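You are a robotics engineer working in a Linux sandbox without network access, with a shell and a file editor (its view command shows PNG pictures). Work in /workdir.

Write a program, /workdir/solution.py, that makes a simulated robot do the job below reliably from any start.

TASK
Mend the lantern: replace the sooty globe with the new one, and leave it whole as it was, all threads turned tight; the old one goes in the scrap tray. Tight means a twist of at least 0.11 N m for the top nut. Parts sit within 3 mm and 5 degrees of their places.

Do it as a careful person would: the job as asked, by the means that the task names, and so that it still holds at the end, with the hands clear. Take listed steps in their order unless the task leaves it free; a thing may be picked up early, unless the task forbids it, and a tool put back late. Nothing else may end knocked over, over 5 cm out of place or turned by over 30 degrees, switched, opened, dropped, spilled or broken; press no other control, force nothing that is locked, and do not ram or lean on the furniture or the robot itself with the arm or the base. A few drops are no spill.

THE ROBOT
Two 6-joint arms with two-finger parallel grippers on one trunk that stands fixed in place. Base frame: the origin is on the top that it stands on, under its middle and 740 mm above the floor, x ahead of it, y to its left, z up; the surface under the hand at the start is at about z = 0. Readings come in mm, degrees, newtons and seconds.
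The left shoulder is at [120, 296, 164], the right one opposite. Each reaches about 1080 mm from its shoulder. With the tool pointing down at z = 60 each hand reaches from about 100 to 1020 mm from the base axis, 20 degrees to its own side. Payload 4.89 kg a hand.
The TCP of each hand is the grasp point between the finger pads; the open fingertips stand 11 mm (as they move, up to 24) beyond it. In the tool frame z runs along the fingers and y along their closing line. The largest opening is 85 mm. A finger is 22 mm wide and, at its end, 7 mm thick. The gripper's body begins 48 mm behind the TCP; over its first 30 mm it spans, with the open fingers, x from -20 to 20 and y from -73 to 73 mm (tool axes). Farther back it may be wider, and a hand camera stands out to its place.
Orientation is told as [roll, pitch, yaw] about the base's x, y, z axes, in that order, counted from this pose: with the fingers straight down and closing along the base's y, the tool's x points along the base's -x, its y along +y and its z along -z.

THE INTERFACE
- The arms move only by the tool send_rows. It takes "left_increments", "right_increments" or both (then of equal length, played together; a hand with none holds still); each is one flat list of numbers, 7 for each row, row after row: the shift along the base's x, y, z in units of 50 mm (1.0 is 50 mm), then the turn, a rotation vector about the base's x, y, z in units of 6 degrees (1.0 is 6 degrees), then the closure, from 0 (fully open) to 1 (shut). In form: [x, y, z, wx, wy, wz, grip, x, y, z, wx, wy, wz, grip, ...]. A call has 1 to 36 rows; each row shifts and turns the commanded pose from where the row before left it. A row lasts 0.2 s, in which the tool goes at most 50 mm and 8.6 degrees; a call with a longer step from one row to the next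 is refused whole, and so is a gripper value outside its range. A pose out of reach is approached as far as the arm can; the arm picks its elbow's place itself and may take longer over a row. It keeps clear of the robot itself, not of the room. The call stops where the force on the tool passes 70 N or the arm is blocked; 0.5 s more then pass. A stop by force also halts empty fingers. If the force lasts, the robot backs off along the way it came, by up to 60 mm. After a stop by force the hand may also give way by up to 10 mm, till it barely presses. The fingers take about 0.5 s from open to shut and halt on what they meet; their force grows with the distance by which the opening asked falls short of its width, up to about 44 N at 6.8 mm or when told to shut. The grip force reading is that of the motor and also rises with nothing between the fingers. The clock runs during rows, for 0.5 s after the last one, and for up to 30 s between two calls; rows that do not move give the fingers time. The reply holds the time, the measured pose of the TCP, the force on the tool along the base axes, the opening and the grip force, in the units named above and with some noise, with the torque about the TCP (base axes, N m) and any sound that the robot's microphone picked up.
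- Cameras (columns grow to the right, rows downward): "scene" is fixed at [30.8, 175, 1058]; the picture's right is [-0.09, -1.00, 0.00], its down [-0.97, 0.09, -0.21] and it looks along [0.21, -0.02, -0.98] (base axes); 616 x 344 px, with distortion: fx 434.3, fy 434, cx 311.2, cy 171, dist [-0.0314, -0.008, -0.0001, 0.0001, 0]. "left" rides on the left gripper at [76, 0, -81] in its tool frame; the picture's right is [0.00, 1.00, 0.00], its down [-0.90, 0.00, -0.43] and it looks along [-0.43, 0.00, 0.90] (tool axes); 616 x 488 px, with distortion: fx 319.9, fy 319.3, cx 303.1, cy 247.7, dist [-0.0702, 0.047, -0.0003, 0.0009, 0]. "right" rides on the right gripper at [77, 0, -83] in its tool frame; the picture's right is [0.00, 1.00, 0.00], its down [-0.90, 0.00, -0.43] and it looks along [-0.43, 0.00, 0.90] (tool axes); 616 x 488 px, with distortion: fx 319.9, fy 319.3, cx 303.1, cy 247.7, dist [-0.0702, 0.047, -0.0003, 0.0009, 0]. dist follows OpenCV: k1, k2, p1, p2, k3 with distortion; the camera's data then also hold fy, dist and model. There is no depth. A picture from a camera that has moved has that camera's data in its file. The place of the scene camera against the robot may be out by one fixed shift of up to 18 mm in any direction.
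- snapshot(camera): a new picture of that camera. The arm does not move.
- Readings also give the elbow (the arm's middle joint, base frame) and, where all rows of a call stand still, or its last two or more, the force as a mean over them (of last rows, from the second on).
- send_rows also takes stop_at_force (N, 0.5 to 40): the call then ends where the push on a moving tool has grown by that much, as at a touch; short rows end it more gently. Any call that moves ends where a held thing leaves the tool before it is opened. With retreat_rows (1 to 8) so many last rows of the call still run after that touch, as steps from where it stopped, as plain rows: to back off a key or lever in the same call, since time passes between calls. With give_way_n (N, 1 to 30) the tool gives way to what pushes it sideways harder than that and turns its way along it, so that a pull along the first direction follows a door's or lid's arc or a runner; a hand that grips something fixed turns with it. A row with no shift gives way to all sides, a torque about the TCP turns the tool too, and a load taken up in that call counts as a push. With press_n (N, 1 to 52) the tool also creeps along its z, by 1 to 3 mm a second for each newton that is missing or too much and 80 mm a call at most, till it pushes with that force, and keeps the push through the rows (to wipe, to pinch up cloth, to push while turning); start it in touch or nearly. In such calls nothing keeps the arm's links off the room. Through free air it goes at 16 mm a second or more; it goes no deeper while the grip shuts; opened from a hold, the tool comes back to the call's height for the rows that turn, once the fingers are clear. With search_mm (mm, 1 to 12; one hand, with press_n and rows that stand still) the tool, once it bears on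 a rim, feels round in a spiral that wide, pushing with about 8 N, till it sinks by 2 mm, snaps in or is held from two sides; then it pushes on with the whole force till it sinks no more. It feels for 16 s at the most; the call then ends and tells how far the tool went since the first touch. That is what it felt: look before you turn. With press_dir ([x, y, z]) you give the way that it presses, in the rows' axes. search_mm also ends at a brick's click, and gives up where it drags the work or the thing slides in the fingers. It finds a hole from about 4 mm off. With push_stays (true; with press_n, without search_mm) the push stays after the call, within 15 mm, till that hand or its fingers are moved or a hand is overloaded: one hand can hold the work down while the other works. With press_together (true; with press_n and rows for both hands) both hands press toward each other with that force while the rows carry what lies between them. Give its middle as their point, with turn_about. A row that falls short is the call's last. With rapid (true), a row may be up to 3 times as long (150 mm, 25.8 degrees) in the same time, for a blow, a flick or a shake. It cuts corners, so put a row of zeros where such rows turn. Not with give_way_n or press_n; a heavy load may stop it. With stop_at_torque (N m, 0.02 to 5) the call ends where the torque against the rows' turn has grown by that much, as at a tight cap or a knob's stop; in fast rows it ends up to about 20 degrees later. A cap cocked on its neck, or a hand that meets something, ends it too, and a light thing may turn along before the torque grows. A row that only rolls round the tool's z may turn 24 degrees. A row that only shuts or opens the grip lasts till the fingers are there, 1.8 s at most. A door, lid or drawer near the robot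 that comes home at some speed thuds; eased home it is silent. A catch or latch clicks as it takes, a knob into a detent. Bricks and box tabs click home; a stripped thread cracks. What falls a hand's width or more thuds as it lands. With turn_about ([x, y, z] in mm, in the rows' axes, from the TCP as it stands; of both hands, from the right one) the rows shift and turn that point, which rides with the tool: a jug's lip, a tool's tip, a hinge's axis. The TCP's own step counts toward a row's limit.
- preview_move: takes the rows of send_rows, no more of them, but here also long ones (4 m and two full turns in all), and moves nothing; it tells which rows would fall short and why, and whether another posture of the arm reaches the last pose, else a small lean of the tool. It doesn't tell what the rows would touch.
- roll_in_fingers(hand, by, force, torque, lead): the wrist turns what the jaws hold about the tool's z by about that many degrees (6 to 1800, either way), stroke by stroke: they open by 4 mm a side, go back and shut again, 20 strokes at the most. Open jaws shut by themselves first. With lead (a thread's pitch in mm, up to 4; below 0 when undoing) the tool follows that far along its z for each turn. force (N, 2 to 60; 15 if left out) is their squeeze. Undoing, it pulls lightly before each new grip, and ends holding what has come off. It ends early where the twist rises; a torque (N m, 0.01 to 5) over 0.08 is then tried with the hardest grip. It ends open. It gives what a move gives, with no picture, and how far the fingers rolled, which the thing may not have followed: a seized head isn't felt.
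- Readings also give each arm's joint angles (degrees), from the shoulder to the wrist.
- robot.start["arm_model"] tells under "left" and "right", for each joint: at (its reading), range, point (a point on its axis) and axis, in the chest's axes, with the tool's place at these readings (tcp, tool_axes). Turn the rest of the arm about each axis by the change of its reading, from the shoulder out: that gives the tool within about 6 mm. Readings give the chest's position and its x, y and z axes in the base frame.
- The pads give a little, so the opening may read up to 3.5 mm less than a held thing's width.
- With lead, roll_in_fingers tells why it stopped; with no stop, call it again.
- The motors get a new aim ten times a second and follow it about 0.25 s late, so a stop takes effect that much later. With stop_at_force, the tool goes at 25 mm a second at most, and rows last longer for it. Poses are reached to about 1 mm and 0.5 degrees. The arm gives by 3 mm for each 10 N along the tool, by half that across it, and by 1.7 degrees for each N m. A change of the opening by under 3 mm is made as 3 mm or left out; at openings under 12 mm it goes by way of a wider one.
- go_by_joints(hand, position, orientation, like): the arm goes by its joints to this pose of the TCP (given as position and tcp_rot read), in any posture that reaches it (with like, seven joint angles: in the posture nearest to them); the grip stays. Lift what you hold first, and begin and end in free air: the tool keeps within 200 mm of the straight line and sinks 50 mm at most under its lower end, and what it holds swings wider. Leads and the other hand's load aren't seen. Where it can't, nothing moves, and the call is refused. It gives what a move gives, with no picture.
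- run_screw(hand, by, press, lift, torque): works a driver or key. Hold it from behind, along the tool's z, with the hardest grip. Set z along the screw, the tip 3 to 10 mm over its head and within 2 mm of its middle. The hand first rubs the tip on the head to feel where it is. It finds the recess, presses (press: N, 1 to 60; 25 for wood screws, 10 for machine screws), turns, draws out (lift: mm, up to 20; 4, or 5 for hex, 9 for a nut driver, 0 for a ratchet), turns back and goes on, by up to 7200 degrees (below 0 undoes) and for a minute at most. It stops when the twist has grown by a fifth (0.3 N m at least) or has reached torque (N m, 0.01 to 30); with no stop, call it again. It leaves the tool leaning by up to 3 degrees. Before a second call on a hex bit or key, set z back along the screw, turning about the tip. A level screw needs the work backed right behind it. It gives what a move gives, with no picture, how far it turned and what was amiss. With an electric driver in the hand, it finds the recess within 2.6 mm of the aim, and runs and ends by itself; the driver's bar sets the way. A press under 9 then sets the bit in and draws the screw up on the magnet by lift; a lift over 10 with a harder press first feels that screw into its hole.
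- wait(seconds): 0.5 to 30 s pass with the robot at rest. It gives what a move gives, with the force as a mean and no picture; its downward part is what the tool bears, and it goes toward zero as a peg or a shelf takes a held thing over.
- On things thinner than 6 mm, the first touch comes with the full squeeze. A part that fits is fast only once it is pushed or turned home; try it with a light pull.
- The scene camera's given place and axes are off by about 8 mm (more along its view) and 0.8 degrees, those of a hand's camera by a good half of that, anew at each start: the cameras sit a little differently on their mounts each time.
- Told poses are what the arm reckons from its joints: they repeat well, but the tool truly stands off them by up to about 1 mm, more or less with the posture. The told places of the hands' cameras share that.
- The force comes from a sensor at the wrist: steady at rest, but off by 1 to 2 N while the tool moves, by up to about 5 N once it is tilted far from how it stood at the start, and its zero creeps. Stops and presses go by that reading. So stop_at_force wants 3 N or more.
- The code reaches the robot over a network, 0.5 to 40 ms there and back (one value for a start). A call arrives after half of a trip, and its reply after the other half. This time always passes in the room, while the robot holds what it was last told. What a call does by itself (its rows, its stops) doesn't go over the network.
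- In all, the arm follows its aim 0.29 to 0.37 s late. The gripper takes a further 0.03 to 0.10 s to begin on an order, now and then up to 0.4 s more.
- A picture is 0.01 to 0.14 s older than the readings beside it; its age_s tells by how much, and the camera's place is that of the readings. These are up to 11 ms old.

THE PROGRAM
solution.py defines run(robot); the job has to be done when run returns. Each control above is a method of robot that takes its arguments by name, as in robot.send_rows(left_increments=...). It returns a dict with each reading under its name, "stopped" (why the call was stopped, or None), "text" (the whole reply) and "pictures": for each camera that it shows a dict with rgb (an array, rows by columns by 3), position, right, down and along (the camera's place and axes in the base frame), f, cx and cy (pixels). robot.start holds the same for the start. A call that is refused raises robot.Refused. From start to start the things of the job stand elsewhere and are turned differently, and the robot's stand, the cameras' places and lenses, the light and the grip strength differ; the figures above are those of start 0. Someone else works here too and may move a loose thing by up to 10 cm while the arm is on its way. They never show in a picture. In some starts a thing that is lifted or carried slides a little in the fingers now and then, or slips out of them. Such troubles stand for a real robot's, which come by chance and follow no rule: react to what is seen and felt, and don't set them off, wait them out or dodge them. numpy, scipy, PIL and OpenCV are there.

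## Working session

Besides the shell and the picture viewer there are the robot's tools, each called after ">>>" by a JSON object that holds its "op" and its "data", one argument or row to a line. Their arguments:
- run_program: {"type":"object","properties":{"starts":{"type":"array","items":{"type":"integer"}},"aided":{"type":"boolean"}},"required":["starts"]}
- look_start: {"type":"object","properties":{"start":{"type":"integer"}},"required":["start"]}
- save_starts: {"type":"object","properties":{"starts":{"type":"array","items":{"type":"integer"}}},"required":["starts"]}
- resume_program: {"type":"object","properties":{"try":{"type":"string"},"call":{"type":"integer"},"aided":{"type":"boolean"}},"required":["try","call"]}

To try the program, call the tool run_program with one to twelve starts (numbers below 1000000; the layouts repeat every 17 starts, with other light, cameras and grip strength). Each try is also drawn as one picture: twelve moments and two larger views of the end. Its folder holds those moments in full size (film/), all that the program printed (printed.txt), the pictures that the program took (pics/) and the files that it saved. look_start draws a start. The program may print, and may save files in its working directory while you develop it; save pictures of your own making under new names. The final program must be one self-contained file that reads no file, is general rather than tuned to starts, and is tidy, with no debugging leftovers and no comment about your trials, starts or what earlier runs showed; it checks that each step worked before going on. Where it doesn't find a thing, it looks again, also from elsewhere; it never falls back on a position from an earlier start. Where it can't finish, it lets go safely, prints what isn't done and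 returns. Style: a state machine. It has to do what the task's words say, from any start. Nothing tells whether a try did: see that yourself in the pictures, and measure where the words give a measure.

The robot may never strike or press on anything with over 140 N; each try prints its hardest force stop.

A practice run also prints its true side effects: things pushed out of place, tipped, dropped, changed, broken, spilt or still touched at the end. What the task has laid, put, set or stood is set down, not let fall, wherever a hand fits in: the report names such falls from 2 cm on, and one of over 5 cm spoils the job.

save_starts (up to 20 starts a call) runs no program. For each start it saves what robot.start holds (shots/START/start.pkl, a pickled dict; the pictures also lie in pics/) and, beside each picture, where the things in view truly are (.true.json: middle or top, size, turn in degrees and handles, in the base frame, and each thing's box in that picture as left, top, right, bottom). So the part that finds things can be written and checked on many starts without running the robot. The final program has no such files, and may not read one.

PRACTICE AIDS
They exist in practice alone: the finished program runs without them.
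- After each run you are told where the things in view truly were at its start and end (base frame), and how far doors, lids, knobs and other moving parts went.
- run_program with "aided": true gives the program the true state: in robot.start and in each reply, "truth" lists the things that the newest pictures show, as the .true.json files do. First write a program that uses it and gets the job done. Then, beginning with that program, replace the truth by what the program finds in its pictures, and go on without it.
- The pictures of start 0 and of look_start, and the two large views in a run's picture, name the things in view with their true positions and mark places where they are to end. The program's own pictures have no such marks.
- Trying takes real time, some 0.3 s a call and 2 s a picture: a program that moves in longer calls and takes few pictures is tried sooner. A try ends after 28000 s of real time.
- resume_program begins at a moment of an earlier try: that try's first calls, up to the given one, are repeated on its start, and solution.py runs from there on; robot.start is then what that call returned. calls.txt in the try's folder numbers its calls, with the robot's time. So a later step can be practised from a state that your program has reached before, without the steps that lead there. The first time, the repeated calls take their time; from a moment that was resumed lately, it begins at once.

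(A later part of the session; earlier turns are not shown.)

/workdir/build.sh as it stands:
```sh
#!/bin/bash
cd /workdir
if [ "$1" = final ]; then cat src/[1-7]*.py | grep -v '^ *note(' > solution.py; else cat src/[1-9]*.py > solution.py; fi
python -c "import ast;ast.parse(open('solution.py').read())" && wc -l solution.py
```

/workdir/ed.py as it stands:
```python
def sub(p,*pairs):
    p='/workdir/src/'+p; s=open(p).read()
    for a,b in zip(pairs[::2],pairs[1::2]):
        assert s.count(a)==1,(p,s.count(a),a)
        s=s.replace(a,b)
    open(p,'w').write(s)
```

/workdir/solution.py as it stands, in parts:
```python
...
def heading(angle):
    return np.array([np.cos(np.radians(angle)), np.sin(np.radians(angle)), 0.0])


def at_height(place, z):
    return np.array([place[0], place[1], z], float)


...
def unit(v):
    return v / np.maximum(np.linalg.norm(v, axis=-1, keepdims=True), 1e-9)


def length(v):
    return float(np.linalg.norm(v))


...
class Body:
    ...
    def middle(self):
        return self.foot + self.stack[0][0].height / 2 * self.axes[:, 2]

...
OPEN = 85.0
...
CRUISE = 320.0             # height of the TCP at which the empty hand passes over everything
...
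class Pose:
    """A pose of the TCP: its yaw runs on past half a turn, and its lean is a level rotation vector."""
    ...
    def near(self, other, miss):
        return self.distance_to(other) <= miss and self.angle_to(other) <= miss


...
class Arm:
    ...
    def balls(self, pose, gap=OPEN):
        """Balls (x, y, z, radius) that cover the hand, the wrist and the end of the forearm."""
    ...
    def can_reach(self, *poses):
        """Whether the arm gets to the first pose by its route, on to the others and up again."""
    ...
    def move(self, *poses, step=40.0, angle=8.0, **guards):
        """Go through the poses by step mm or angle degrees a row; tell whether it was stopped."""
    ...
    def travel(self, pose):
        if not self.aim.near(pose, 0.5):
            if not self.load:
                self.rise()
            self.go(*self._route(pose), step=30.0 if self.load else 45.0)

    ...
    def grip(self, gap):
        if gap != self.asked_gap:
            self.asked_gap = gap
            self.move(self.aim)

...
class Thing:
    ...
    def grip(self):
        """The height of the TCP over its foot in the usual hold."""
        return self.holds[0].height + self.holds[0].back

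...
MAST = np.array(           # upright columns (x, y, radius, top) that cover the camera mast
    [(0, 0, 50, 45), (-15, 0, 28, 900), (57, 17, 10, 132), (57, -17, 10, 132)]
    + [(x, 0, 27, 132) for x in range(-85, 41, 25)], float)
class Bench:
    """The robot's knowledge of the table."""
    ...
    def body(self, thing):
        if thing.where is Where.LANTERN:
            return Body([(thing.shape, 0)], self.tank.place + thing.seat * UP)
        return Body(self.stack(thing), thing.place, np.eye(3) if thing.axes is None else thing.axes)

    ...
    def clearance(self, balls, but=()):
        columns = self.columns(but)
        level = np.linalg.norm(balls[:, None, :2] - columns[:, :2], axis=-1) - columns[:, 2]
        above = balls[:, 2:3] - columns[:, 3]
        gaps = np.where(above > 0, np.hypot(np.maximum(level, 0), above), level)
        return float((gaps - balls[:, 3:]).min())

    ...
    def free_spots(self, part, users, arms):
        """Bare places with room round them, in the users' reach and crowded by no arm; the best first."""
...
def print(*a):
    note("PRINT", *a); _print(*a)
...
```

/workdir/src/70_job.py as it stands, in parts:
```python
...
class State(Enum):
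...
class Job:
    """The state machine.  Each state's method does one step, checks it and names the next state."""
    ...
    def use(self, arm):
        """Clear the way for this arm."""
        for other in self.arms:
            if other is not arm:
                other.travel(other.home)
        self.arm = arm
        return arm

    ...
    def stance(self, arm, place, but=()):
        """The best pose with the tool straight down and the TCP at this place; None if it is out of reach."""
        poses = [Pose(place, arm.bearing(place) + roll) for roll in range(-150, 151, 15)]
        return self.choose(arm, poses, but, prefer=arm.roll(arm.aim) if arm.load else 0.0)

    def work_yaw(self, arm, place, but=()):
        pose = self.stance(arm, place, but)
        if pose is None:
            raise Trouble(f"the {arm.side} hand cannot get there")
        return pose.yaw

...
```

```bash
cd /workdir && sed -n 340,700p src/70_job.py; cat src/90_dev.py; cat exp_drop.py
```

```text
            for low in sorted(range(-150, 151 - width, 30), key=lambda low: abs(low + width / 2)):
                ends = poses[low], poses[low + width]
                if all(clear[roll] for roll in range(low, low + width + 1, 30)) and arm.can_reach(*ends):
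                    return ends[0].yaw, ends[1].yaw
        raise Trouble(f"the {arm.side} hand has no room to turn")

    @staticmethod
    def over_ground(arm, pose, ground):
        """How far the hand, open or shut on its part, stays over a level surface."""
        balls = np.vstack([arm.balls(pose, gap) for gap in (arm.hold.width, arm.hold.opening())])
        return float((balls[:, 2] - balls[:, 3]).min() - ground)

    def choose_grasp(self, part):
        """Put to use an arm and a hold for the part, best one that gets it to its goal; tell the pose."""
        goal, able = self.bench.goal(part), None
        for hold in part.holds:
            for arm in self.arms:
                pose = self.grasp_pose(arm, hold, part)
                if pose and (goal is None or hold.way or self.stance(arm, goal, [self.bench.tank])):
                    return pose
                able = able or (arm if pose else None)
            if able:
                return self.grasp_pose(able, hold, part)
        return None

    def grasp_pose(self, arm, hold, part):
        body, poses, costs = self.bench.body(part), [], []
        arm.hold = hold
        for position, axes in hold.frames(body):
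            pose = Pose.of(position, axes, arm.bearing(position))
            if axes[2, 2] < -0.5 and abs(arm.roll(pose)) < 168:
                lack = max(1.5 - self.over_ground(arm, pose, body.bottom()), 0)
                if lack < 4:
                    poses.append(pose.moved(lack * UP))
                    camera_below = axes[:, 0] @ body.axes[:, 2] < -0.2   # once the part is stood up
                    costs.append(length(pose.lean) / 2 + 5 * lack + 40 * camera_below)
        if not poses:
            return None
        prefer = 150.0 if part is self.bench.nut and hold.way == 0 else 0.0
        return self.choose(self.use(arm), poses, self.bench.together(part), 0, prefer, hold.opening(), np.array(costs))

    # Looking

    def look_round(self, looks):
        views = []
        for index, x, y, lean in looks:
            arm = self.use(self.arms[index])
            pose = Pose(np.array([x, y, 400.0]), 0.0, np.array([0.0, lean, 0.0]))
            if arm.can_reach(pose):
                arm.travel(pose)
                views.append(arm.look())
        return views

    def overlook(self, place, yaw=None, z=CRUISE):
        """A view from straight over the place."""
        arm = self.arm
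        over = Pose(at_height(place, z), self.work_yaw(arm, at_height(place, z)) if yaw is None else yaw)
        ahead = over.moved(55 * heading(over.yaw))
        arm.travel(ahead if arm.can_reach(ahead) else over)
        arm.grip(OPEN)
        return arm.look()

    def look_past_load(self):
        """See how the part sits in the fingers; the view that is given back is blind to it."""
        arm = self.arm
        view = arm.look()
        doubt = [0.2, 0.2, 5.0, 0.15, 0.15] if arm.hold is NUT_HOLDS[0] else [1.0, 1.0, 5.0, 1.0, 1.0]
        body = fit(arm.carried(), [view], np.array(doubt), (20, 14, 9, 5, 3, 2))
        if body.support > LIKELY:
            arm.carry(body)
        view = view.without([arm.carried()])
        self.bench.glance(view, self.part)
        return view

    def find_at(self, part, place, where):
        """Look closely whether the lost part is about this place; tell whether it is."""
        bench = self.bench
        if not any(self.stance(self.use(arm), at_height(place, z)) for z in (100, CRUISE) for arm in self.arms):
            return False
        self.calibrate(bench.tank)
        view = self.overlook(place)
        part.where = where
        try:
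            places = [place] if where is Where.ROD else bench.glimpses(part, [view], area_round(place, 160))[:2]
            self.examine(part, view, [guess for place in places for guess in bench.guesses(part, place)])
        except Trouble:
            part.where = Where.LOST
        return part.where is where

    def calibrate(self, *things):
        """Have the arm learn how its camera sits, if it has not yet, by the first thing in its reach."""
        arm = self.arm
        for thing in things:
            if not arm.calibrated and self.stance(arm, at_height(thing.place, HOVER)):
                view, known = self.overlook(thing.place, z=400), self.bench.body(thing)
                found = candidates(view, known.stack, area_round(thing.place, 200)) if thing.axes is None else []
                self.examine(thing, view, [known] + [replace(known, foot=place) for place, _ in found])

    def examine(self, thing, view, guesses):
        """Settle which guess at the thing is right, by views all round it.

        The first time that an arm does so, it also learns how its camera truly sits on the hand.
        """
        arm, bench = self.arm, self.bench
        views = [bench.alone(thing, view)]
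        starts = try_guesses(guesses, views[0])
        if not starts:
            raise Trouble(f"the {thing.name} is not there")
        views += [bench.alone(thing, view) for view in self.circle(thing, starts[0])]
        results = []
        for start in starts[:6]:
            if arm.calibrated:
                body = fit(start, views, resting(start), (12, 9, 6, 4, 3, 2, 2))
                propped = fit(start, views, ANY_WAY, (9, 6, 4, 3, 2, 2))
                propped.support -= 0.0 if thing.where is Where.ROD else 0.08
                body = max(body, propped, key=lambda body: body.support)
            else:
                arm.mount[:] = 0
                body = fit(start, views[:1], resting(start), (12, 9, 6, 4, 2), True)
                body = fit(body, views, resting(start), (20, 15, 12, 8, 5, 3, 2, 2), True)
            if thing is bench.nut and wrong_way_up(body, views):
                body.support /= 2
            results.append((body, arm.mount.copy()))
        body, arm.mount[:] = max(results, key=lambda result: result[0].support)
        singles = [fit(body, [view], spans=(3, 2)) for view in views]
        astray = any(single.support > LIKELY and apart(single.foot, body.foot) > 1.5 for single in singles)
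        if astray or body.support < (0.45 if thing.where is Where.ROD else 0.55):
            arm.mount *= arm.calibrated
            raise Trouble(f"the views of the {thing.name} do not agree")
        arm.calibrated = True
        thing.place, thing.axes = body.foot, body.axes if body.tilt() > 4 else None
        if thing.axes is None:
            thing.place = at_height(body.middle(), body.foot[2])
        note("EXAMINED", thing.name, thing.where, body.middle(), body.tilt(), body.axes[:, 2], body.support, arm.mount)

    def circle(self, thing, body):
        """Three views from close over the body, with the hand turned a different way for each."""
        arm, but = self.arm, self.bench.together(thing)
        for z in (HOVER if self.bench.tank in but else body.top() + 90, HOVER, CRUISE):
            place = at_height(body.middle(), z)
            try:
                low, high = self.sweep(arm, place, but)
            except Trouble:
                continue
            middle, spread, views = (low + high) / 2, min((high - low) / 2, 120), []
            arm.travel(Pose(place, middle))
            for yaw in (middle, middle + spread, middle - spread):
                arm.go(Pose(place, yaw), angle=22)
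                views.append(arm.look())
            return views
        raise Trouble(f"there is no room to look round the {thing.name}")

    def check_seated(self, part):
        view = self.arm.look()
        self.bench.sight(self.bench.tank, view)
        seat = self.bench.body(part)
        body = fit(seat, [view], np.full(5, 3.0))
        top = body.foot + part.shape.height * body.axes[:, 2]
        note("seated", part.name, top - seat.foot - part.shape.height * UP, body.tilt(), body.support)
        if body.support < LIKELY or apart(top, seat.foot) > 3 or abs(top[2] - seat.top()) > 4 or body.tilt() > 5:
            self.part = part
            self.lose(seat.foot)
            raise Trouble(f"the {part.name} does not sit as it should")

    # Handling

    def lose(self, place):
        self.part.where, self.part.place, self.arm.load = Where.LOST, place, None
        self.tight = self.tight and self.part is self.bench.old

    def close_in(self, grasp):
        """Bring the open fingers round the part, looking again at each stage."""
        arm, bench, part = self.arm, self.bench, self.part
        thing, foot = bench.bearer(part), bench.body(part).foot
        self.calibrate(bench.tank, thing)
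        top = max(bench.body(other).top() for other in bench.together(part) if other.where is not Where.LANTERN)
        lead = (top + 14 - grasp.position[2]) / -grasp.axes()[2, 2] + fingertip(arm.hold.opening())
        for _ in range(5):
            if apart(arm.aim.position, bench.body(part).middle()) > 15 or arm.aim.position[2] > top + 100:
                view = self.overlook(bench.body(part).middle(), grasp.yaw)
                bench.glance(view, thing)
                if bench.sight(thing, view) > 25:
                    continue
            grasp, foot = grasp.moved(bench.body(part).foot - foot), bench.body(part).foot
            if bench.clearance(arm.balls(grasp, arm.hold.opening()), bench.together(part)) < -5:
                raise Trouble(f"there is no room round the {part.name} any more")
            close = apart(arm.aim.position, grasp.backed(lead).position) < 15 and length(grasp.lean) < 1
            (arm.go if close else arm.travel)(grasp.backed(lead))
            if bench.sight(thing, arm.look()) > 4:
                continue
            grasp, foot = grasp.moved(bench.body(part).foot - foot), bench.body(part).foot
            arm.asked_gap = arm.hold.opening()
            arm.go(grasp.backed(lead))
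            if not arm.feel(grasp, 4.0) and (arm.hold.way or bench.sight(thing, arm.look()) < 2):
                arm.settle(grasp.moved(bench.body(part).foot - foot))
                return
            arm.asked_gap = OPEN if arm.hold.way == 0 else arm.asked_gap
            arm.go(grasp.backed(lead))
        raise Trouble(f"the fingers do not get round the {part.name}")

    def clasp(self, squeeze):
        self.arm.grip(self.arm.hold.width - squeeze)
        if not self.arm.has_hold():
            self.lose(self.bench.body(self.part).spot())
            raise Trouble(f"the fingers have missed the {self.part.name}")

    def lift(self):
        """Draw the part up till it is clear of whatever it stood on."""
        arm, part, start = self.arm, self.part, self.arm.aim
        body, where = self.bench.body(part), part.where
        if where is Where.LANTERN:
            body.foot[2] = arm.pose.position[2] - part.grip()
        arm.carry(body)
        part.where = Where.HAND
        try:
            self.draw_clear()
        except Trouble:
            if arm.has_hold():
                arm.feel(start, 4.0)
                arm.load, part.where = None, where
                if part is self.bench.nut and where is Where.ROD:
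                    part.where, self.turns_up = Where.LANTERN, min(self.turns_up, TURNS - 1)
            raise
        self.look_past_load()

    def draw_clear(self):
        arm, body = self.arm, self.arm.carried()
        threaded = apart(body.middle(), self.bench.tank.place) < 45 and body.bottom() > 70
        rise = ROD_TOP + 5 - body.bottom() if threaded else 12
        if rise > 0 and arm.feel(arm.aim.moved(rise * UP), 4.0, force=4.5):
            raise Trouble(f"the {self.part.name} does not come free")

    def release(self, where):
        self.part.place, self.part.axes, self.part.where = self.arm.carried().foot, None, where
        self.arm.let_go()

    def set_down(self, spot, yaw, where, lean=90.0):
        """Lower the part onto the spot, let it go and see that it stands."""
        arm, part = self.arm, self.part
        if where is Where.TABLE:
            arm.travel(arm.pose_for(spot + 27 * UP, yaw, lean))
            self.look_past_load()
        arm.go(arm.pose_for(spot + 12 * UP, yaw, lean), step=10)
        met = arm.feel(arm.aim.moved(-30 * UP), 1.5)
        body = arm.carried()
        if met and body.bottom() > spot[2] + 8 and arm.hold.way == 0:
            self.bench.bare[self.bench.chart.distances(spot) < 30] = False
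            raise Trouble(f"the {part.name} does not find its footing")
        self.release(where)
        if self.unsure or arm.hold is not part.holds[0] or not met:
            self.lose(spot)
        arm.go(arm.aim.backed(55), step=10 if part.where is Where.LOST else 40)
        if part.where is where:
            part.place[2] = spot[2]
            self.bench.sight(part, arm.look())

    def line_up(self, yaw):
        """Hold the part upright just over the end of the rod."""
        arm, tank = self.arm, self.bench.tank
        arm.travel(arm.pose_for(at_height(tank.place, ROD_TOP + 12), yaw))
        for _ in range(5):
            shift = self.bench.sight(tank, self.look_past_load())
            if shift > 15:
                arm.travel(arm.pose_for(at_height(tank.place, ROD_TOP + 12), yaw))
                continue
            arm.settle(arm.pose_for(at_height(tank.place, ROD_TOP + 6), yaw))
            if shift < 1.5:
                return
        raise Trouble("the lantern does not stay put")

    def slide_down(self):
        """Lower the part to its seat, trying a little to each side where it catches."""
        arm, line, seat = self.arm, self.arm.aim, self.part.seat
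        for attempt, nudge in enumerate([0] * 3 + NUDGES):
            seated = arm.aim.moved((seat - arm.carried().foot[2]) * UP)
            met = self.part is self.bench.new and arm.aim.distance_to(seated) > 20 and arm.feel(seated.backed(12), 5.0)
            met = met or arm.feel(seated.backed(-6), 1.5)
            note("slide", self.part.name, met, arm.carried().foot[2] - seat, arm.force)
            if met and arm.carried().foot[2] < seat + 3:
                return
            push = arm.force
            arm.move(arm.aim.moved(4 * UP))
            push = at_height(push - arm.force, 0)
            if attempt == 0:
                self.look_past_load()
            if attempt < 3:
                nudge = arm.aim.position - line.position + unit(push) * min(2 * length(push), 1.2)
            arm.move(line.moved(nudge).at(arm.aim.position[2]))
        if self.part is self.bench.hood:   # the globe under it may be at fault
            self.bench.new.where, self.bench.new.place = Where.LOST, self.bench.tank.place
        raise Trouble(f"the {self.part.name} does not go down to its seat")

    # Turning the nut

    def nut_grasp(self, yaw):
        nut = self.bench.nut
        z = nut.seat + PITCH * np.clip(self.turns_up, 0, TURNS) + nut.grip()
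        return Pose(at_height(self.bench.tank.place, z), yaw)

    def reach_for_nut(self, undoing):
        """Get the fingers round the nut, ready for a stroke; tell the arm and its range of yaws."""
        self.part, place = self.bench.nut, self.nut_grasp(0).position
        arm = self.arm_over(place, place[2])
        arm.hold = self.part.holds[0]
        low, high = self.sweep(arm, place, [self.bench.tank])
        self.close_in(self.nut_grasp(low if undoing else high))
        return arm, low, high

    def stroke(self, yaw, pace, twist):
        """Turn the nut with a light press till the hand is at this yaw; tell whether it stuck before."""
        arm, start = self.arm, self.arm.aim.yaw
        stopped = arm.move(arm.aim.moved(yaw=yaw - start), angle=pace, press_n=4, stop_at_torque=twist)
        self.turns_up += (arm.aim.yaw - start) / 360
        return stopped

    def holds_fast(self):
        """Whether the thread holds the nut against a light pull."""
        arm, start = self.arm, self.arm.aim
        fast = arm.feel(start.moved(6 * UP), 0.5, force=3.0)
        if fast:
            arm.move(arm.aim.at(start.position[2]))
        return fast

    def regrip(self, yaw):
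        """Let the nut go, roll the hand back and take the nut again."""
        arm = self.arm
        arm.grip(60.0)
        arm.go(replace(arm.aim, yaw=yaw), self.nut_grasp(yaw), angle=22)
        self.clasp(SQUEEZE)


def run(robot):
    Job(robot).run()


# ---- development only ----
import pickle as _pickle, sys as _sys, time as _time, traceback as _tb
np.set_printoptions(precision=2, suppress=True, linewidth=200)
_LOG, _TXT = [], []
def note(*a):
    _TXT.append("      * " + " ".join(f"{x:.2f}" if isinstance(x, float) else str(x) for x in a))
_print = print
def print(*a):
    note("PRINT", *a); _print(*a)
class _Spy:
    def __init__(s, r):
        s._r, s.start, s.Refused = r, r.start, r.Refused
        _LOG.append(("start", {}, s._slim(r.start)))
    def _slim(s, r):
        r = dict(r); r["pictures"] = {k: {a: b for a, b in p.items() if a != "rgb"} for k, p in (r.get("pictures") or {}).items()}
        return r
    def __getattr__(s, name):
        def call(**k):
            f, who = _sys._getframe(1), []
            while f and f.f_code.co_name != "run":
                if not f.f_code.co_name.startswith("<"): who.append(f.f_code.co_name)
                f = f.f_back
            try: r = getattr(s._r, name)(**k)
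            except s.Refused as e:
                _LOG.append((name, k, str(e))); note("REFUSED", name, e); raise
            _LOG.append((name, k, s._slim(r)))
            who = "/".join(who[::-1]); n = len(_LOG) - 1
            h = k.get("camera") or ("left" if "left_increments" in k else "right")
            if name == "send_rows":
                g = {a: b for a, b in k.items() if "incr" not in a}
                _TXT.append(f"{n} {r['time']} {who} {h[0]} x{len(k[h+'_increments'])//7} {g or ''} {r[h+'_position']} {r[h+'_tcp_rot']} F{r[h+'_force']} T{r[h+'_ft_torque'][2]} g{r[h+'_finger_gap']}/{r[h+'_finger_force']} " + (str(r["stopped"])[:150] if r["stopped"] else "") + " ".join(l for l in r["text"].split("\n") if "sound" in l or "heard" in l))
            elif name == "snapshot":
                _TXT.append(f"{n} {who} SNAP {h} " + " ".join(f"{t['name'].split()[-1] if 'globe' not in t['name'] else t['name'][:3]}{[round(v,1) for v in t['centre']]}y{t['yaw']:.0f}t{t['tilt']}" for t in r.get("truth") or [] if "centre" in t and "leaf" not in t["name"]))
            elif "short" in r["text"]:
                _TXT.append(f"{n} {who} PREVIEW {r['text'][:200]}")
            return r
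        return call
MOST_TROUBLES = 6
_fit = fit
def fit(body, views, *a, **k):
    b = _fit(body, views, *a, **k); who = _sys._getframe(1)
    who = who.f_back.f_code.co_name if who.f_code.co_name.startswith("<") else who.f_code.co_name
    up = _sys._getframe(1); names = []
    while up and len(names) < 4: names.append(up.f_code.co_name); up = up.f_back
    if "try_guesses" in names[:2] or "search" in names[:2] or ("glance" in names and apart(b.foot, body.foot) < 8) or (b.support < 0.3 and ("glance" in names or who == "examine")): return b
    note("fit", who, f"v{len(views)}", len(body.stack), int(body.stack[0][0].radius), b.foot, "d", b.foot - body.foot, "lean", swing(UP, b.axes[:, 2])[:2], "sup", b.support, *(["mount", views[0].mount] if a[2:] and a[2] else []))
    return b
def run(robot):
    t = _time.time()
    try: Job(_Spy(robot)).run()
    except Exception:
        note(_tb.format_exc()); raise
    finally:
        open("log.txt", "w").write("\n".join(_TXT) + "\n"); _pickle.dump(_LOG, open("log.pkl", "wb"))
        _print(len(_LOG), "calls", round(_time.time() - t), "s")

# ---- experiment: injected falls ----
MOST_TROUBLES, MOST_STEPS = 30, 400
_plan = Job.plan
DROPS = {"top nut": 2, "hood": 2, "sooty globe": 1, "new globe": 2}
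def plan(self):
    if not hasattr(self, "rng"):
        self.rng = np.random.default_rng(int(abs(sum(self.robot.start["left_position"])) * 10) + SEED); self.left = dict(DROPS)
    arm, part, rng = self.arm, self.part, self.rng
    if self.troubles > getattr(self, "mark", 0) + 6: return State.GIVE_UP
    if arm.load and arm.hold is part.holds[0] and not self.unsure:
        if self.left[part.name] == 0 and not any(self.left.values()): return State.GIVE_UP
        if self.left[part.name] > 0:
            self.left[part.name] -= 1; self.mark = self.troubles
            kind = rng.choice(KINDS)
            if kind == "lantern":
                spot, z, lean = self.bench.tank.place + rng.uniform(8, 45) * heading(rng.uniform(0, 360)), 208, 0
            else:
                spots = self.bench.free_spots(part, [arm], self.arms)
                spot = spots[rng.integers(min(4, len(spots)))]
                z, lean = {"high": (rng.uniform(100, 200), rng.uniform(0, 40)), "side": (90, 75)}[kind]
            pose = self.stance(arm, at_height(spot, z + part.grip()))
            if pose:
                way = heading(pose.yaw + 90)
                pose = Pose(pose.position, pose.yaw, -lean * way)
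                if not arm.can_reach(pose) or self.bench.clearance(arm.balls(pose)) < 5: pose = Pose(pose.position, pose.yaw)
                arm.travel(pose)
                print("DROP", part.name, kind, pose.position.round(), round(length(pose.lean)))
                arm.asked_gap = OPEN
                arm.move(arm.aim)
    return _plan(self)
Job.plan = plan
```

```bash
cd /workdir && cat > /tmp/e.py <<'EOF'
from ed import sub
sub('70_job.py',
'''    def overlook(self, place, yaw=None, z=CRUISE):
        """A view from straight over the place."""
        arm = self.arm
        over = Pose(at_height(place, z), self.work_yaw(arm, at_height(place, z)) if yaw is None else yaw)
''',
'''    def vantage(self, place, z):
        """The point at height z over the place, or beside it where the mast or the arm's base is too near."""
        for centre, least in ((MAST[1], 190), (self.arm.base, 235)):
            offset = at_height(place, 0) - at_height(centre, 0)
            place = place + unit(offset) * max(least - length(offset), 0)
        return at_height(place, z)

    def overlook(self, place, yaw=None, z=CRUISE):
        """A view from straight over the place."""
        arm, place = self.arm, self.vantage(place, z)
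        over = Pose(place, self.work_yaw(arm, place) if yaw is None else yaw)
''',
'''        if not any(self.stance(self.use(arm), at_height(place, z)) for z in (100, CRUISE) for arm in self.arms):
            return False
''',
'''        if not any(self.stance(self.use(arm), self.vantage(place, z)) for z in (100, CRUISE) for arm in self.arms):
            return False
''',
'''            place = at_height(body.middle(), z)
            try:
''',
'''            place = self.vantage(body.middle(), z)
            try:
''')
EOF
python /tmp/e.py && cat > exp_one.py <<'EOF'

# ---- experiment: one part is let fall again and again, and fetched at once ----
MOST_TROUBLES, MOST_STEPS = 40, 400
_plan, _next, _goal = Job.plan, Bench.next_part, Bench.goal
def plan(self):
    if not hasattr(self, "rng"):
        self.rng = np.random.default_rng(int(abs(sum(self.robot.start["left_position"])) * 10) + SEED); self.left = COUNT
    arm, part, rng = self.arm, self.part, self.rng
    if self.troubles > getattr(self, "mark", 0) + 5: return State.GIVE_UP
    if arm.load and part.name == NAME and arm.hold is part.holds[0] and not self.unsure:
        if self.left < COUNT: print("FETCHED")
        if self.left == 0: return State.GIVE_UP
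        self.bench.forced = part
        self.left -= 1; self.mark = self.troubles
        kind = rng.choice(KINDS)
        if kind == "lantern":
            spot, z, lean = self.bench.tank.place + rng.uniform(3, 60) * heading(rng.uniform(0, 360)), 208, 0
        else:
            spots = self.bench.free_spots(part, [arm], self.arms)
            spot = spots[rng.integers(min(4, len(spots)))]
            z, lean = {"high": (rng.uniform(60, 200), rng.uniform(0, 30)), "side": (90, 75), "low": (rng.uniform(25, 60), 0)}[kind]
        pose = self.stance(arm, at_height(spot, z + part.grip()))
        if pose:
            way = heading(pose.yaw + 90)
            pose = Pose(pose.position, pose.yaw, -lean * way)
            if not arm.can_reach(pose) or self.bench.clearance(arm.balls(pose)) < 5: pose = Pose(pose.position, pose.yaw)
            arm.travel(pose)
            print("DROP", part.name, kind, pose.position.round(), round(length(pose.lean)))
            arm.asked_gap = OPEN
            arm.move(arm.aim)
    return _plan(self)
Job.plan = plan
Bench.next_part = lambda self: getattr(self, "forced", None) or _next(self)
EOF
cat > build1.sh <<'EOF'
#!/bin/bash
cd /workdir; ./build.sh; cat exp_one.py >> solution.py; echo "$1" >> solution.py; python -c "import ast;ast.parse(open('solution.py').read())"
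EOF
chmod +x build1.sh; ./build1.sh 'SEED, NAME, COUNT, KINDS = 1, "top nut", 3, ["lantern","lantern","high"]'
```

```text
1799 solution.py
```

>>> {"op": "run_program", "data": {
  "starts": [2,3,5,13],
  "aided": true
}}

```text
start 2: the program ran to its end; ended at 697 s after 476 calls; force stops 0; side effects: lantern nut was dropped, not set down; picture: runs/022_start2/film.png
truly, at the start (base frame, mm): lantern tank middle [299.0, -58.0, 97.0], turned -126.0 degrees; new globe middle [228.0, -249.0, 35.0], turned 33.0 degrees; lantern hood middle [299.0, -58.0, 165.0], turned -126.0 degrees; top nut middle [299.0, -58.0, 194.0], turned -126.0 degrees; sooty globe middle [299.0, -58.0, 119.0], turned -126.0 degrees; scrap tray top [230.0, 200.0, 4.0], turned -90.0 degrees; lantern leaflet middle [629.0, 155.0, 133.0], turned -89.0 degrees
truly, at the end (base frame, mm): lantern tank middle [300.0, -56.0, 97.0], turned -123.0 degrees; new globe middle [226.0, -249.0, 35.0], turned 33.0 degrees; lantern hood middle [300.0, -56.0, 165.0], turned -117.0 degrees; top nut middle [346.0, -296.0, 13.0], turned -34.0 degrees; sooty globe middle [299.0, -57.0, 119.0], turned -117.0 degrees; scrap tray top [230.0, 200.0, 4.0], turned -90.0 degrees
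DROP top nut lantern [307. -41. 235.] 0
plan: the part has slipped out of the left hand
FETCHED
DROP top nut lantern [280. -83. 235.] 0
plan: the part has slipped out of the left hand
FETCHED
DROP top nut lantern [ 292. -109.  235.] 0
plan: the part has slipped out of the left hand
seek: the left hand falls short
survey: the left hand falls short
seek: the left hand falls short
survey: the left hand falls short
seek: the left hand falls short
give_up: the left hand falls short
Not done: the sooty globe is not in its place; the new globe is not in its place; the top nut is not in its place; the top nut is not known to be tight.
477 calls 909 s

start 3: the program ran to its end; ended at 702 s after 463 calls; force stops 0; side effects: lantern nut on the floor; picture: runs/022_start3/film.png
truly, at the start (base frame, mm): lantern tank middle [161.0, 127.0, 97.0], turned -91.0 degrees; new globe middle [204.0, -34.0, 35.0], turned 99.0 degrees; lantern hood middle [161.0, 127.0, 165.0], turned -91.0 degrees; top nut middle [161.0, 127.0, 194.0], turned -91.0 degrees; sooty globe middle [161.0, 127.0, 119.0], turned -91.0 degrees; scrap tray top [280.0, 450.0, 4.0], turned -90.0 degrees; lantern leaflet middle [619.0, 384.0, 133.0], turned -106.0 degrees; scrap tray middle [280.0, 450.0, 13.0], turned -90.0 degrees
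truly, at the end (base frame, mm): lantern tank middle [161.0, 127.0, 97.0], turned -91.0 degrees; new globe middle [204.0, -34.0, 35.0], turned 99.0 degrees; lantern hood middle [162.0, 127.0, 165.0], turned -92.0 degrees; sooty globe middle [162.0, 127.0, 119.0], turned -92.0 degrees; lantern leaflet middle [619.0, 384.0, 133.0], turned -106.0 degrees; scrap tray middle [280.0, 450.0, 13.0], turned -90.0 degrees
DROP top nut lantern [122. 142. 235.] 0
plan: the part has slipped out of the left hand
seek: the top nut is nowhere to be seen
seek: the top nut is nowhere to be seen
seek: the top nut is nowhere to be seen
seek: the top nut is nowhere to be seen
seek: the top nut is nowhere to be seen
Not done: the sooty globe is not in its place; the new globe is not in its place; the top nut is not in its place; the top nut is not known to be tight.
464 calls 869 s

start 5: the program ran to its end; ended at 1291 s after 869 calls; force stops 0; side effects: none; picture: runs/022_start5/film.png
truly, at the start (base frame, mm): lantern tank middle [337.0, 168.0, 97.0], turned -169.0 degrees; new globe middle [164.0, 102.0, 35.0], turned -106.0 degrees; lantern hood middle [337.0, 168.0, 165.0], turned -169.0 degrees; top nut middle [337.0, 168.0, 194.0], turned -169.0 degrees; sooty globe middle [337.0, 168.0, 119.0], turned -169.0 degrees; scrap tray top [445.0, 403.0, 4.0], turned -135.0 degrees; scrap tray middle [445.0, 403.0, 13.0], turned -135.0 degrees
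truly, at the end (base frame, mm): lantern tank middle [339.0, 168.0, 97.0], turned -167.0 degrees; new globe middle [146.0, 103.0, 35.0], turned -115.0 degrees; lantern hood middle [339.0, 168.0, 165.0], turned -167.0 degrees; top nut middle [262.0, 22.0, 10.0], turned 124.0 degrees; sooty globe middle [339.0, 169.0, 119.0], turned -167.0 degrees; scrap tray top [445.0, 403.0, 4.0], turned -135.0 degrees; scrap tray middle [445.0, 403.0, 13.0], turned -135.0 degrees
DROP top nut lantern [328. 161. 235.] 0
plan: the part has slipped out of the left hand
take: the top nut is not as it was
take: the top nut is not as it was
take: the part has slipped out of the left hand
park: the part has slipped out of the left hand
take: the top nut is not as it was
Not done: the sooty globe is not in its place; the new globe is not in its place; the top nut is not in its place; the top nut is not known to be tight.
870 calls 1553 s

start 13: the program ran to its end; ended at 1181 s after 731 calls; force stops 0; side effects: none; picture: runs/022_start13/film.png
truly, at the start (base frame, mm): lantern tank middle [287.0, 135.0, 97.0], turned -73.0 degrees; new globe middle [49.0, 114.0, 35.0], turned -126.0 degrees; lantern hood middle [287.0, 135.0, 165.0], turned -73.0 degrees; top nut middle [287.0, 135.0, 194.0], turned -73.0 degrees; sooty globe middle [287.0, 135.0, 119.0], turned -73.0 degrees; scrap tray top [445.0, 403.0, 4.0], turned -135.0 degrees; lantern leaflet middle [679.0, 149.0, 133.0], turned -134.0 degrees
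truly, at the end (base frame, mm): lantern tank middle [286.0, 135.0, 97.0], turned -72.0 degrees; new globe middle [49.0, 114.0, 35.0], turned -126.0 degrees; lantern hood middle [286.0, 135.0, 165.0], turned -72.0 degrees; top nut middle [366.0, -21.0, 10.0], turned 154.0 degrees; sooty globe middle [286.0, 135.0, 119.0], turned -72.0 degrees
DROP top nut high [415. -35. 136.] 29
plan: the part has slipped out of the left hand
park: the part has slipped out of the left hand
park: the part has slipped out of the left hand
FETCHED
DROP top nut lantern [286. 152. 235.] 0
plan: the part has slipped out of the left hand
FETCHED
DROP top nut high [190. -10. 123.] 9
plan: the part has slipped out of the left hand
FETCHED
Not done: the sooty globe is not in its place; the new globe is not in its place; the top nut is not in its place; the top nut is not known to be tight.
732 calls 1439 s
```

```bash
cd /workdir && cat lg.py; for s in 2 3 5 13; do echo == $s; grep -n "PRINT\|EXAMINED" runs/022_start$s/log.txt | cut -c1-200; done
```

```text
import sys,re,glob
d=sorted(glob.glob(f'/workdir/runs/{sys.argv[1]}*'))[0]; a=int(sys.argv[2]) if len(sys.argv)>2 else 0; b=int(sys.argv[3]) if len(sys.argv)>3 else 10**6
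n=0; seen={}
for l in open(d+'/log.txt'):
    l=l.rstrip()
    m=re.match(r'(\d+) ',l)
    if m: n=int(m[1])
    if ' SNAP ' in l:
        h,t=l.split(' SNAP '); items=re.findall(r'(\w+)(\[[^]]*\]y-?\d+t\d+)',t)
        ch=[k+v.replace('.0','').replace(' ','') for k,v in items if seen.get(k)!=v]; seen.update(items)
        l=h.split()[0]+' '+h.split()[1].split('/')[0]+'..'+h.split('/')[-2][-9:]+' SNAP '+' '.join(ch)
    if not a<=n<=b: continue
    if '* fit' in l:
        s=float(l.split('sup ')[1].split()[0])
        if s<0.3 and 'd [' in l and 'look_past' not in l: continue
        l=l.replace('lean [0. 0.] ','').replace('      * fit','  *')
    l=re.sub(r'stopped in row (\d+).*?: the (\w+ \w+).*',r'STOP \1 \2',l)
    l=l.replace('/move ',' ').replace('stop_at_force','saf').replace('stop_at_torque','sat').replace("'",'').replace(', ',',').replace('/travel/go','/tr')
    l=re.sub(r'^(\d+) [\d.]+ (\w+)/(?:\w+/)+(\w+/\w+) ',r'\1 \2../\3 ',l)
    l=re.sub(r' +',' ',l)
    print(l[:int(sys.argv[4]) if len(sys.argv)>4 else 170])
== 2
41:      * EXAMINED lantern Where.TABLE [298.6  -56.62  97.  ] 0.00 [0. 0. 1.] 0.87 [ 3.    0.39 -8.36 -0.28  0.05  0.33]
100:      * PRINT DROP top nut lantern [307. -41. 235.] 0
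102:      * PRINT plan: the part has slipped out of the left hand
161:      * EXAMINED top nut Where.TABLE [332.04  23.98  10.  ] 0.00 [0. 0. 1.] 0.85 [ 3.    0.39 -8.36 -0.28  0.05  0.33]
218:      * EXAMINED top nut Where.TABLE [409.04  81.39  10.  ] 0.00 [0. 0. 1.] 0.88 [ 3.    0.39 -8.36 -0.28  0.05  0.33]
233:      * PRINT FETCHED
236:      * PRINT DROP top nut lantern [280. -83. 235.] 0
238:      * PRINT plan: the part has slipped out of the left hand
303:      * EXAMINED lantern Where.TABLE [299.94 -57.37  97.  ] 0.00 [0. 0. 1.] 0.89 [-4.72 -3.71  8.51 -0.1   0.53  0.03]
332:      * EXAMINED top nut Where.TABLE [ 124.36 -270.15   10.  ] 0.00 [0. 0. 1.] 0.83 [-4.72 -3.71  8.51 -0.1   0.53  0.03]
424:      * EXAMINED top nut Where.TABLE [ 373.63 -214.14   10.  ] 0.00 [0. 0. 1.] 0.84 [ 3.    0.39 -8.36 -0.28  0.05  0.33]
438:      * PRINT FETCHED
441:      * PRINT DROP top nut lantern [ 292. -109.  235.] 0
443:      * PRINT plan: the part has slipped out of the left hand
477:      * PRINT seek: the left hand falls short
479:      * PRINT survey: the left hand falls short
512:      * PRINT seek: the left hand falls short
514:      * PRINT survey: the left hand falls short
547:      * PRINT seek: the left hand falls short
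549:      * PRINT give_up: the left hand falls short
550:      * PRINT Not done: the sooty globe is not in its place; the new globe is not in its place; the top nut is not in its place; the top nut is not known to be tight.
== 3
41:      * EXAMINED lantern Where.TABLE [160.84 128.49  97.  ] 0.00 [0. 0. 1.] 0.85 [-0.27  0.13 -2.83 -0.03  0.62 -0.01]
92:      * PRINT DROP top nut lantern [122. 142. 235.] 0
94:      * PRINT plan: the part has slipped out of the left hand
161:      * PRINT seek: the top nut is nowhere to be seen
227:      * PRINT seek: the top nut is nowhere to be seen
294:      * PRINT seek: the top nut is nowhere to be seen
359:      * PRINT seek: the top nut is nowhere to be seen
424:      * PRINT seek: the top nut is nowhere to be seen
426:      * PRINT Not done: the sooty globe is not in its place; the new globe is not in its place; the top nut is not in its place; the top nut is not known to be tight.
== 5
41:      * EXAMINED lantern Where.TABLE [338.72 168.05  97.  ] 0.00 [0. 0. 1.] 0.87 [ 1.03 -1.7   2.88 -0.18  0.47  0.18]
93:      * PRINT DROP top nut lantern [328. 161. 235.] 0
95:      * PRINT plan: the part has slipped out of the left hand
154:      * EXAMINED top nut Where.TABLE [162.42  23.27  10.66] 174.91 [-0.03  0.08 -1.  ] 0.76 [ 1.03 -1.7   2.88 -0.18  0.47  0.18]
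206:      * EXAMINED top nut Where.TABLE [371.14   7.21  10.94] 175.14 [-0.01  0.08 -1.  ] 0.73 [ 1.03 -1.7   2.88 -0.18  0.47  0.18]
258:      * EXAMINED top nut Where.TABLE [371.6    6.07  10.62] 175.09 [-0.01  0.09 -1.  ] 0.71 [ 1.03 -1.7   2.88 -0.18  0.47  0.18]
308:      * EXAMINED top nut Where.TABLE [372.51   7.08  10.5 ] 174.89 [-0.02  0.09 -1.  ] 0.74 [ 1.03 -1.7   2.88 -0.18  0.47  0.18]
357:      * EXAMINED top nut Where.TABLE [372.74   6.53  10.  ] 180.00 [ 0.  0. -1.] 0.68 [ 1.03 -1.7   2.88 -0.18  0.47  0.18]
407:      * EXAMINED top nut Where.TABLE [372.8    7.76  10.59] 175.92 [ 0.02  0.07 -1.  ] 0.71 [ 1.03 -1.7   2.88 -0.18  0.47  0.18]
459:      * EXAMINED top nut Where.TABLE [371.58   8.12  10.81] 176.26 [-0.02  0.06 -1.  ] 0.70 [ 1.03 -1.7   2.88 -0.18  0.47  0.18]
465:      * PRINT take: the top nut is not as it was
508:      * EXAMINED top nut Where.TABLE [371.67   8.08  10.  ] 180.00 [ 0.  0. -1.] 0.73 [ 1.03 -1.7   2.88 -0.18  0.47  0.18]
557:      * EXAMINED top nut Where.TABLE [372.21   6.85  10.73] 175.23 [-0.    0.08 -1.  ] 0.70 [ 1.03 -1.7   2.88 -0.18  0.47  0.18]
563:      * PRINT take: the top nut is not as it was
607:      * EXAMINED top nut Where.TABLE [435.05 -23.92  10.  ] 180.00 [ 0.  0. -1.] 0.90 [ 1.03 -1.7   2.88 -0.18  0.47  0.18]
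636:      * EXAMINED lantern Where.TABLE [338.73 168.7   97.  ] 0.00 [0. 0. 1.] 0.88 [ 1.98  4.1   3.79 -0.44  0.07  0.41]
691:      * EXAMINED top nut Where.TABLE [263.47  21.35  10.  ] 180.00 [ 0.  0. -1.] 0.69 [ 1.03 -1.7   2.88 -0.18  0.47  0.18]
742:      * EXAMINED top nut Where.TABLE [357.16   7.31  10.  ] 180.00 [ 0.  0. -1.] 0.67 [ 1.03 -1.7   2.88 -0.18  0.47  0.18]
789:      * EXAMINED top nut Where.TABLE [358.08   7.08  10.  ] 180.00 [ 0.  0. -1.] 0.67 [ 1.03 -1.7   2.88 -0.18  0.47  0.18]
799:      * PRINT take: the part has slipped out of the left hand
841:      * EXAMINED top nut Where.TABLE [358.34   7.36  10.  ] 180.00 [ 0.  0. -1.] 0.66 [ 1.03 -1.7   2.88 -0.18  0.47  0.18]
889:      * EXAMINED top nut Where.TABLE [262.7   22.18  10.  ] 180.00 [ 0.  0. -1.] 0.67 [ 1.03 -1.7   2.88 -0.18  0.47  0.18]
904:      * PRINT park: the part has slipped out of the left hand
944:      * EXAMINED top nut Where.TABLE [264.16  25.22  10.  ] 180.00 [ 0.  0. -1.] 0.69 [ 1.03 -1.7   2.88 -0.18  0.47  0.18]
993:      * EXAMINED top nut Where.TABLE [262.64  22.87  10.  ] 180.00 [ 0.  0. -1.] 0.67 [ 1.03 -1.7   2.88 -0.18  0.47  0.18]
1043:      * EXAMINED top nut Where.TABLE [262.05  24.27  10.  ] 180.00 [ 0.  0. -1.] 0.69 [ 1.03 -1.7   2.88 -0.18  0.47  0.18]
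1092:      * EXAMINED top nut Where.TABLE [263.19  22.55  10.  ] 180.00 [ 0.  0. -1.] 0.67 [ 1.03 -1.7   2.88 -0.18  0.47  0.18]
1139:      * EXAMINED top nut Where.TABLE [261.96  22.91  10.  ] 180.00 [ 0.  0. -1.] 0.70 [ 1.03 -1.7   2.88 -0.18  0.47  0.18]
1189:      * EXAMINED top nut Where.TABLE [262.54  22.64  10.  ] 180.00 [ 0.  0. -1.] 0.64 [ 1.03 -1.7   2.88 -0.18  0.47  0.18]
1240:      * EXAMINED top nut Where.TABLE [262.81  22.22  10.8 ] 175.05 [-0.07  0.05 -1.  ] 0.68 [ 1.03 -1.7   2.88 -0.18  0.47  0.18]
1246:      * PRINT take: the top nut is not as it was
1254:      * PRINT Not done: the sooty globe is not in its place; the new globe is not in its place; the top nut is not in its place; the top nut is not known to be tight.
== 13
41:      * EXAMINED lantern Where.TABLE [286.56 135.47  97.  ] 0.00 [0. 0. 1.] 0.86 [-2.1  -0.35  0.99 -0.04  0.21 -0.1 ]
94:      * PRINT DROP top nut high [415. -35. 136.] 29
96:      * PRINT plan: the part has slipped out of the left hand
138:      * EXAMINED top nut Where.TABLE [410.35  39.35  12.15] 172.37 [ 0.08  0.11 -0.99] 0.79 [-2.1  -0.35  0.99 -0.04  0.21 -0.1 ]
193:      * EXAMINED top nut Where.TABLE [367.07  -5.12  10.  ] 180.00 [ 0.  0. -1.] 0.65 [-2.1  -0.35  0.99 -0.04  0.21 -0.1 ]
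244:      * EXAMINED top nut Where.TABLE [366.58  -7.88  11.3 ] 174.79 [-0.01  0.09 -1.  ] 0.68 [-2.1  -0.35  0.99 -0.04  0.21 -0.1 ]
295:      * EXAMINED top nut Where.TABLE [365.53  -7.24  10.91] 174.63 [-0.02  0.09 -1.  ] 0.66 [-2.1  -0.35  0.99 -0.04  0.21 -0.1 ]
343:      * EXAMINED top nut Where.TABLE [367.84  -8.1   10.  ] 180.00 [ 0.  0. -1.] 0.65 [-2.1  -0.35  0.99 -0.04  0.21 -0.1 ]
392:      * EXAMINED top nut Where.TABLE [366.64  -6.67  11.08] 175.64 [-0.01  0.08 -1.  ] 0.65 [-2.1  -0.35  0.99 -0.04  0.21 -0.1 ]
442:      * EXAMINED top nut Where.TABLE [366.09  -6.14  11.35] 174.73 [-0.04  0.08 -1.  ] 0.68 [-2.1  -0.35  0.99 -0.04  0.21 -0.1 ]
492:      * EXAMINED top nut Where.TABLE [367.65  -8.84  10.  ] 180.00 [ 0.  0. -1.] 0.63 [-2.1  -0.35  0.99 -0.04  0.21 -0.1 ]
508:      * PRINT park: the part has slipped out of the left hand
552:      * EXAMINED top nut Where.TABLE [375.56   3.1   10.  ] 180.00 [ 0.  0. -1.] 0.69 [-2.1  -0.35  0.99 -0.04  0.21 -0.1 ]
566:      * PRINT park: the part has slipped out of the left hand
611:      * EXAMINED top nut Where.TABLE [254.13  -3.58  12.4 ] 90.00 [ 0.2  -0.98  0.  ] 0.76 [-2.1  -0.35  0.99 -0.04  0.21 -0.1 ]
662:      * EXAMINED top nut Where.TABLE [260.43 -34.69  12.4 ] 90.00 [ 0.16 -0.99  0.  ] 0.74 [-2.1  -0.35  0.99 -0.04  0.21 -0.1 ]
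716:      * EXAMINED top nut Where.TABLE [264.2  -43.82  10.  ] 0.00 [0. 0. 1.] 0.88 [-2.1  -0.35  0.99 -0.04  0.21 -0.1 ]
734:      * PRINT FETCHED
737:      * PRINT DROP top nut lantern [286. 152. 235.] 0
739:      * PRINT plan: the part has slipped out of the left hand
799:      * EXAMINED top nut Where.TABLE [216.59 602.    12.4 ] 90.00 [-0.92 -0.39  0.  ] 0.71 [-2.1  -0.35  0.99 -0.04  0.21 -0.1 ]
862:      * EXAMINED top nut Where.TABLE [387.02   0.95  12.4 ] 90.00 [-0.76  0.65  0.  ] 0.75 [-2.1  -0.35  0.99 -0.04  0.21 -0.1 ]
912:      * EXAMINED top nut Where.TABLE [364.83 -28.52  10.  ] 0.00 [0. 0. 1.] 0.89 [-2.1  -0.35  0.99 -0.04  0.21 -0.1 ]
926:      * PRINT FETCHED
929:      * PRINT DROP top nut high [190. -10. 123.] 9
931:      * PRINT plan: the part has slipped out of the left hand
991:      * EXAMINED top nut Where.TABLE [137.33 141.09  10.  ] 0.00 [0. 0. 1.] 0.93 [-2.1  -0.35  0.99 -0.04  0.21 -0.1 ]
1006:      * PRINT FETCHED
1018:      * PRINT Not done: the sooty globe is not in its place; the new globe is not in its place; the top nut is not in its place; the top nut is not known to be tight.
```

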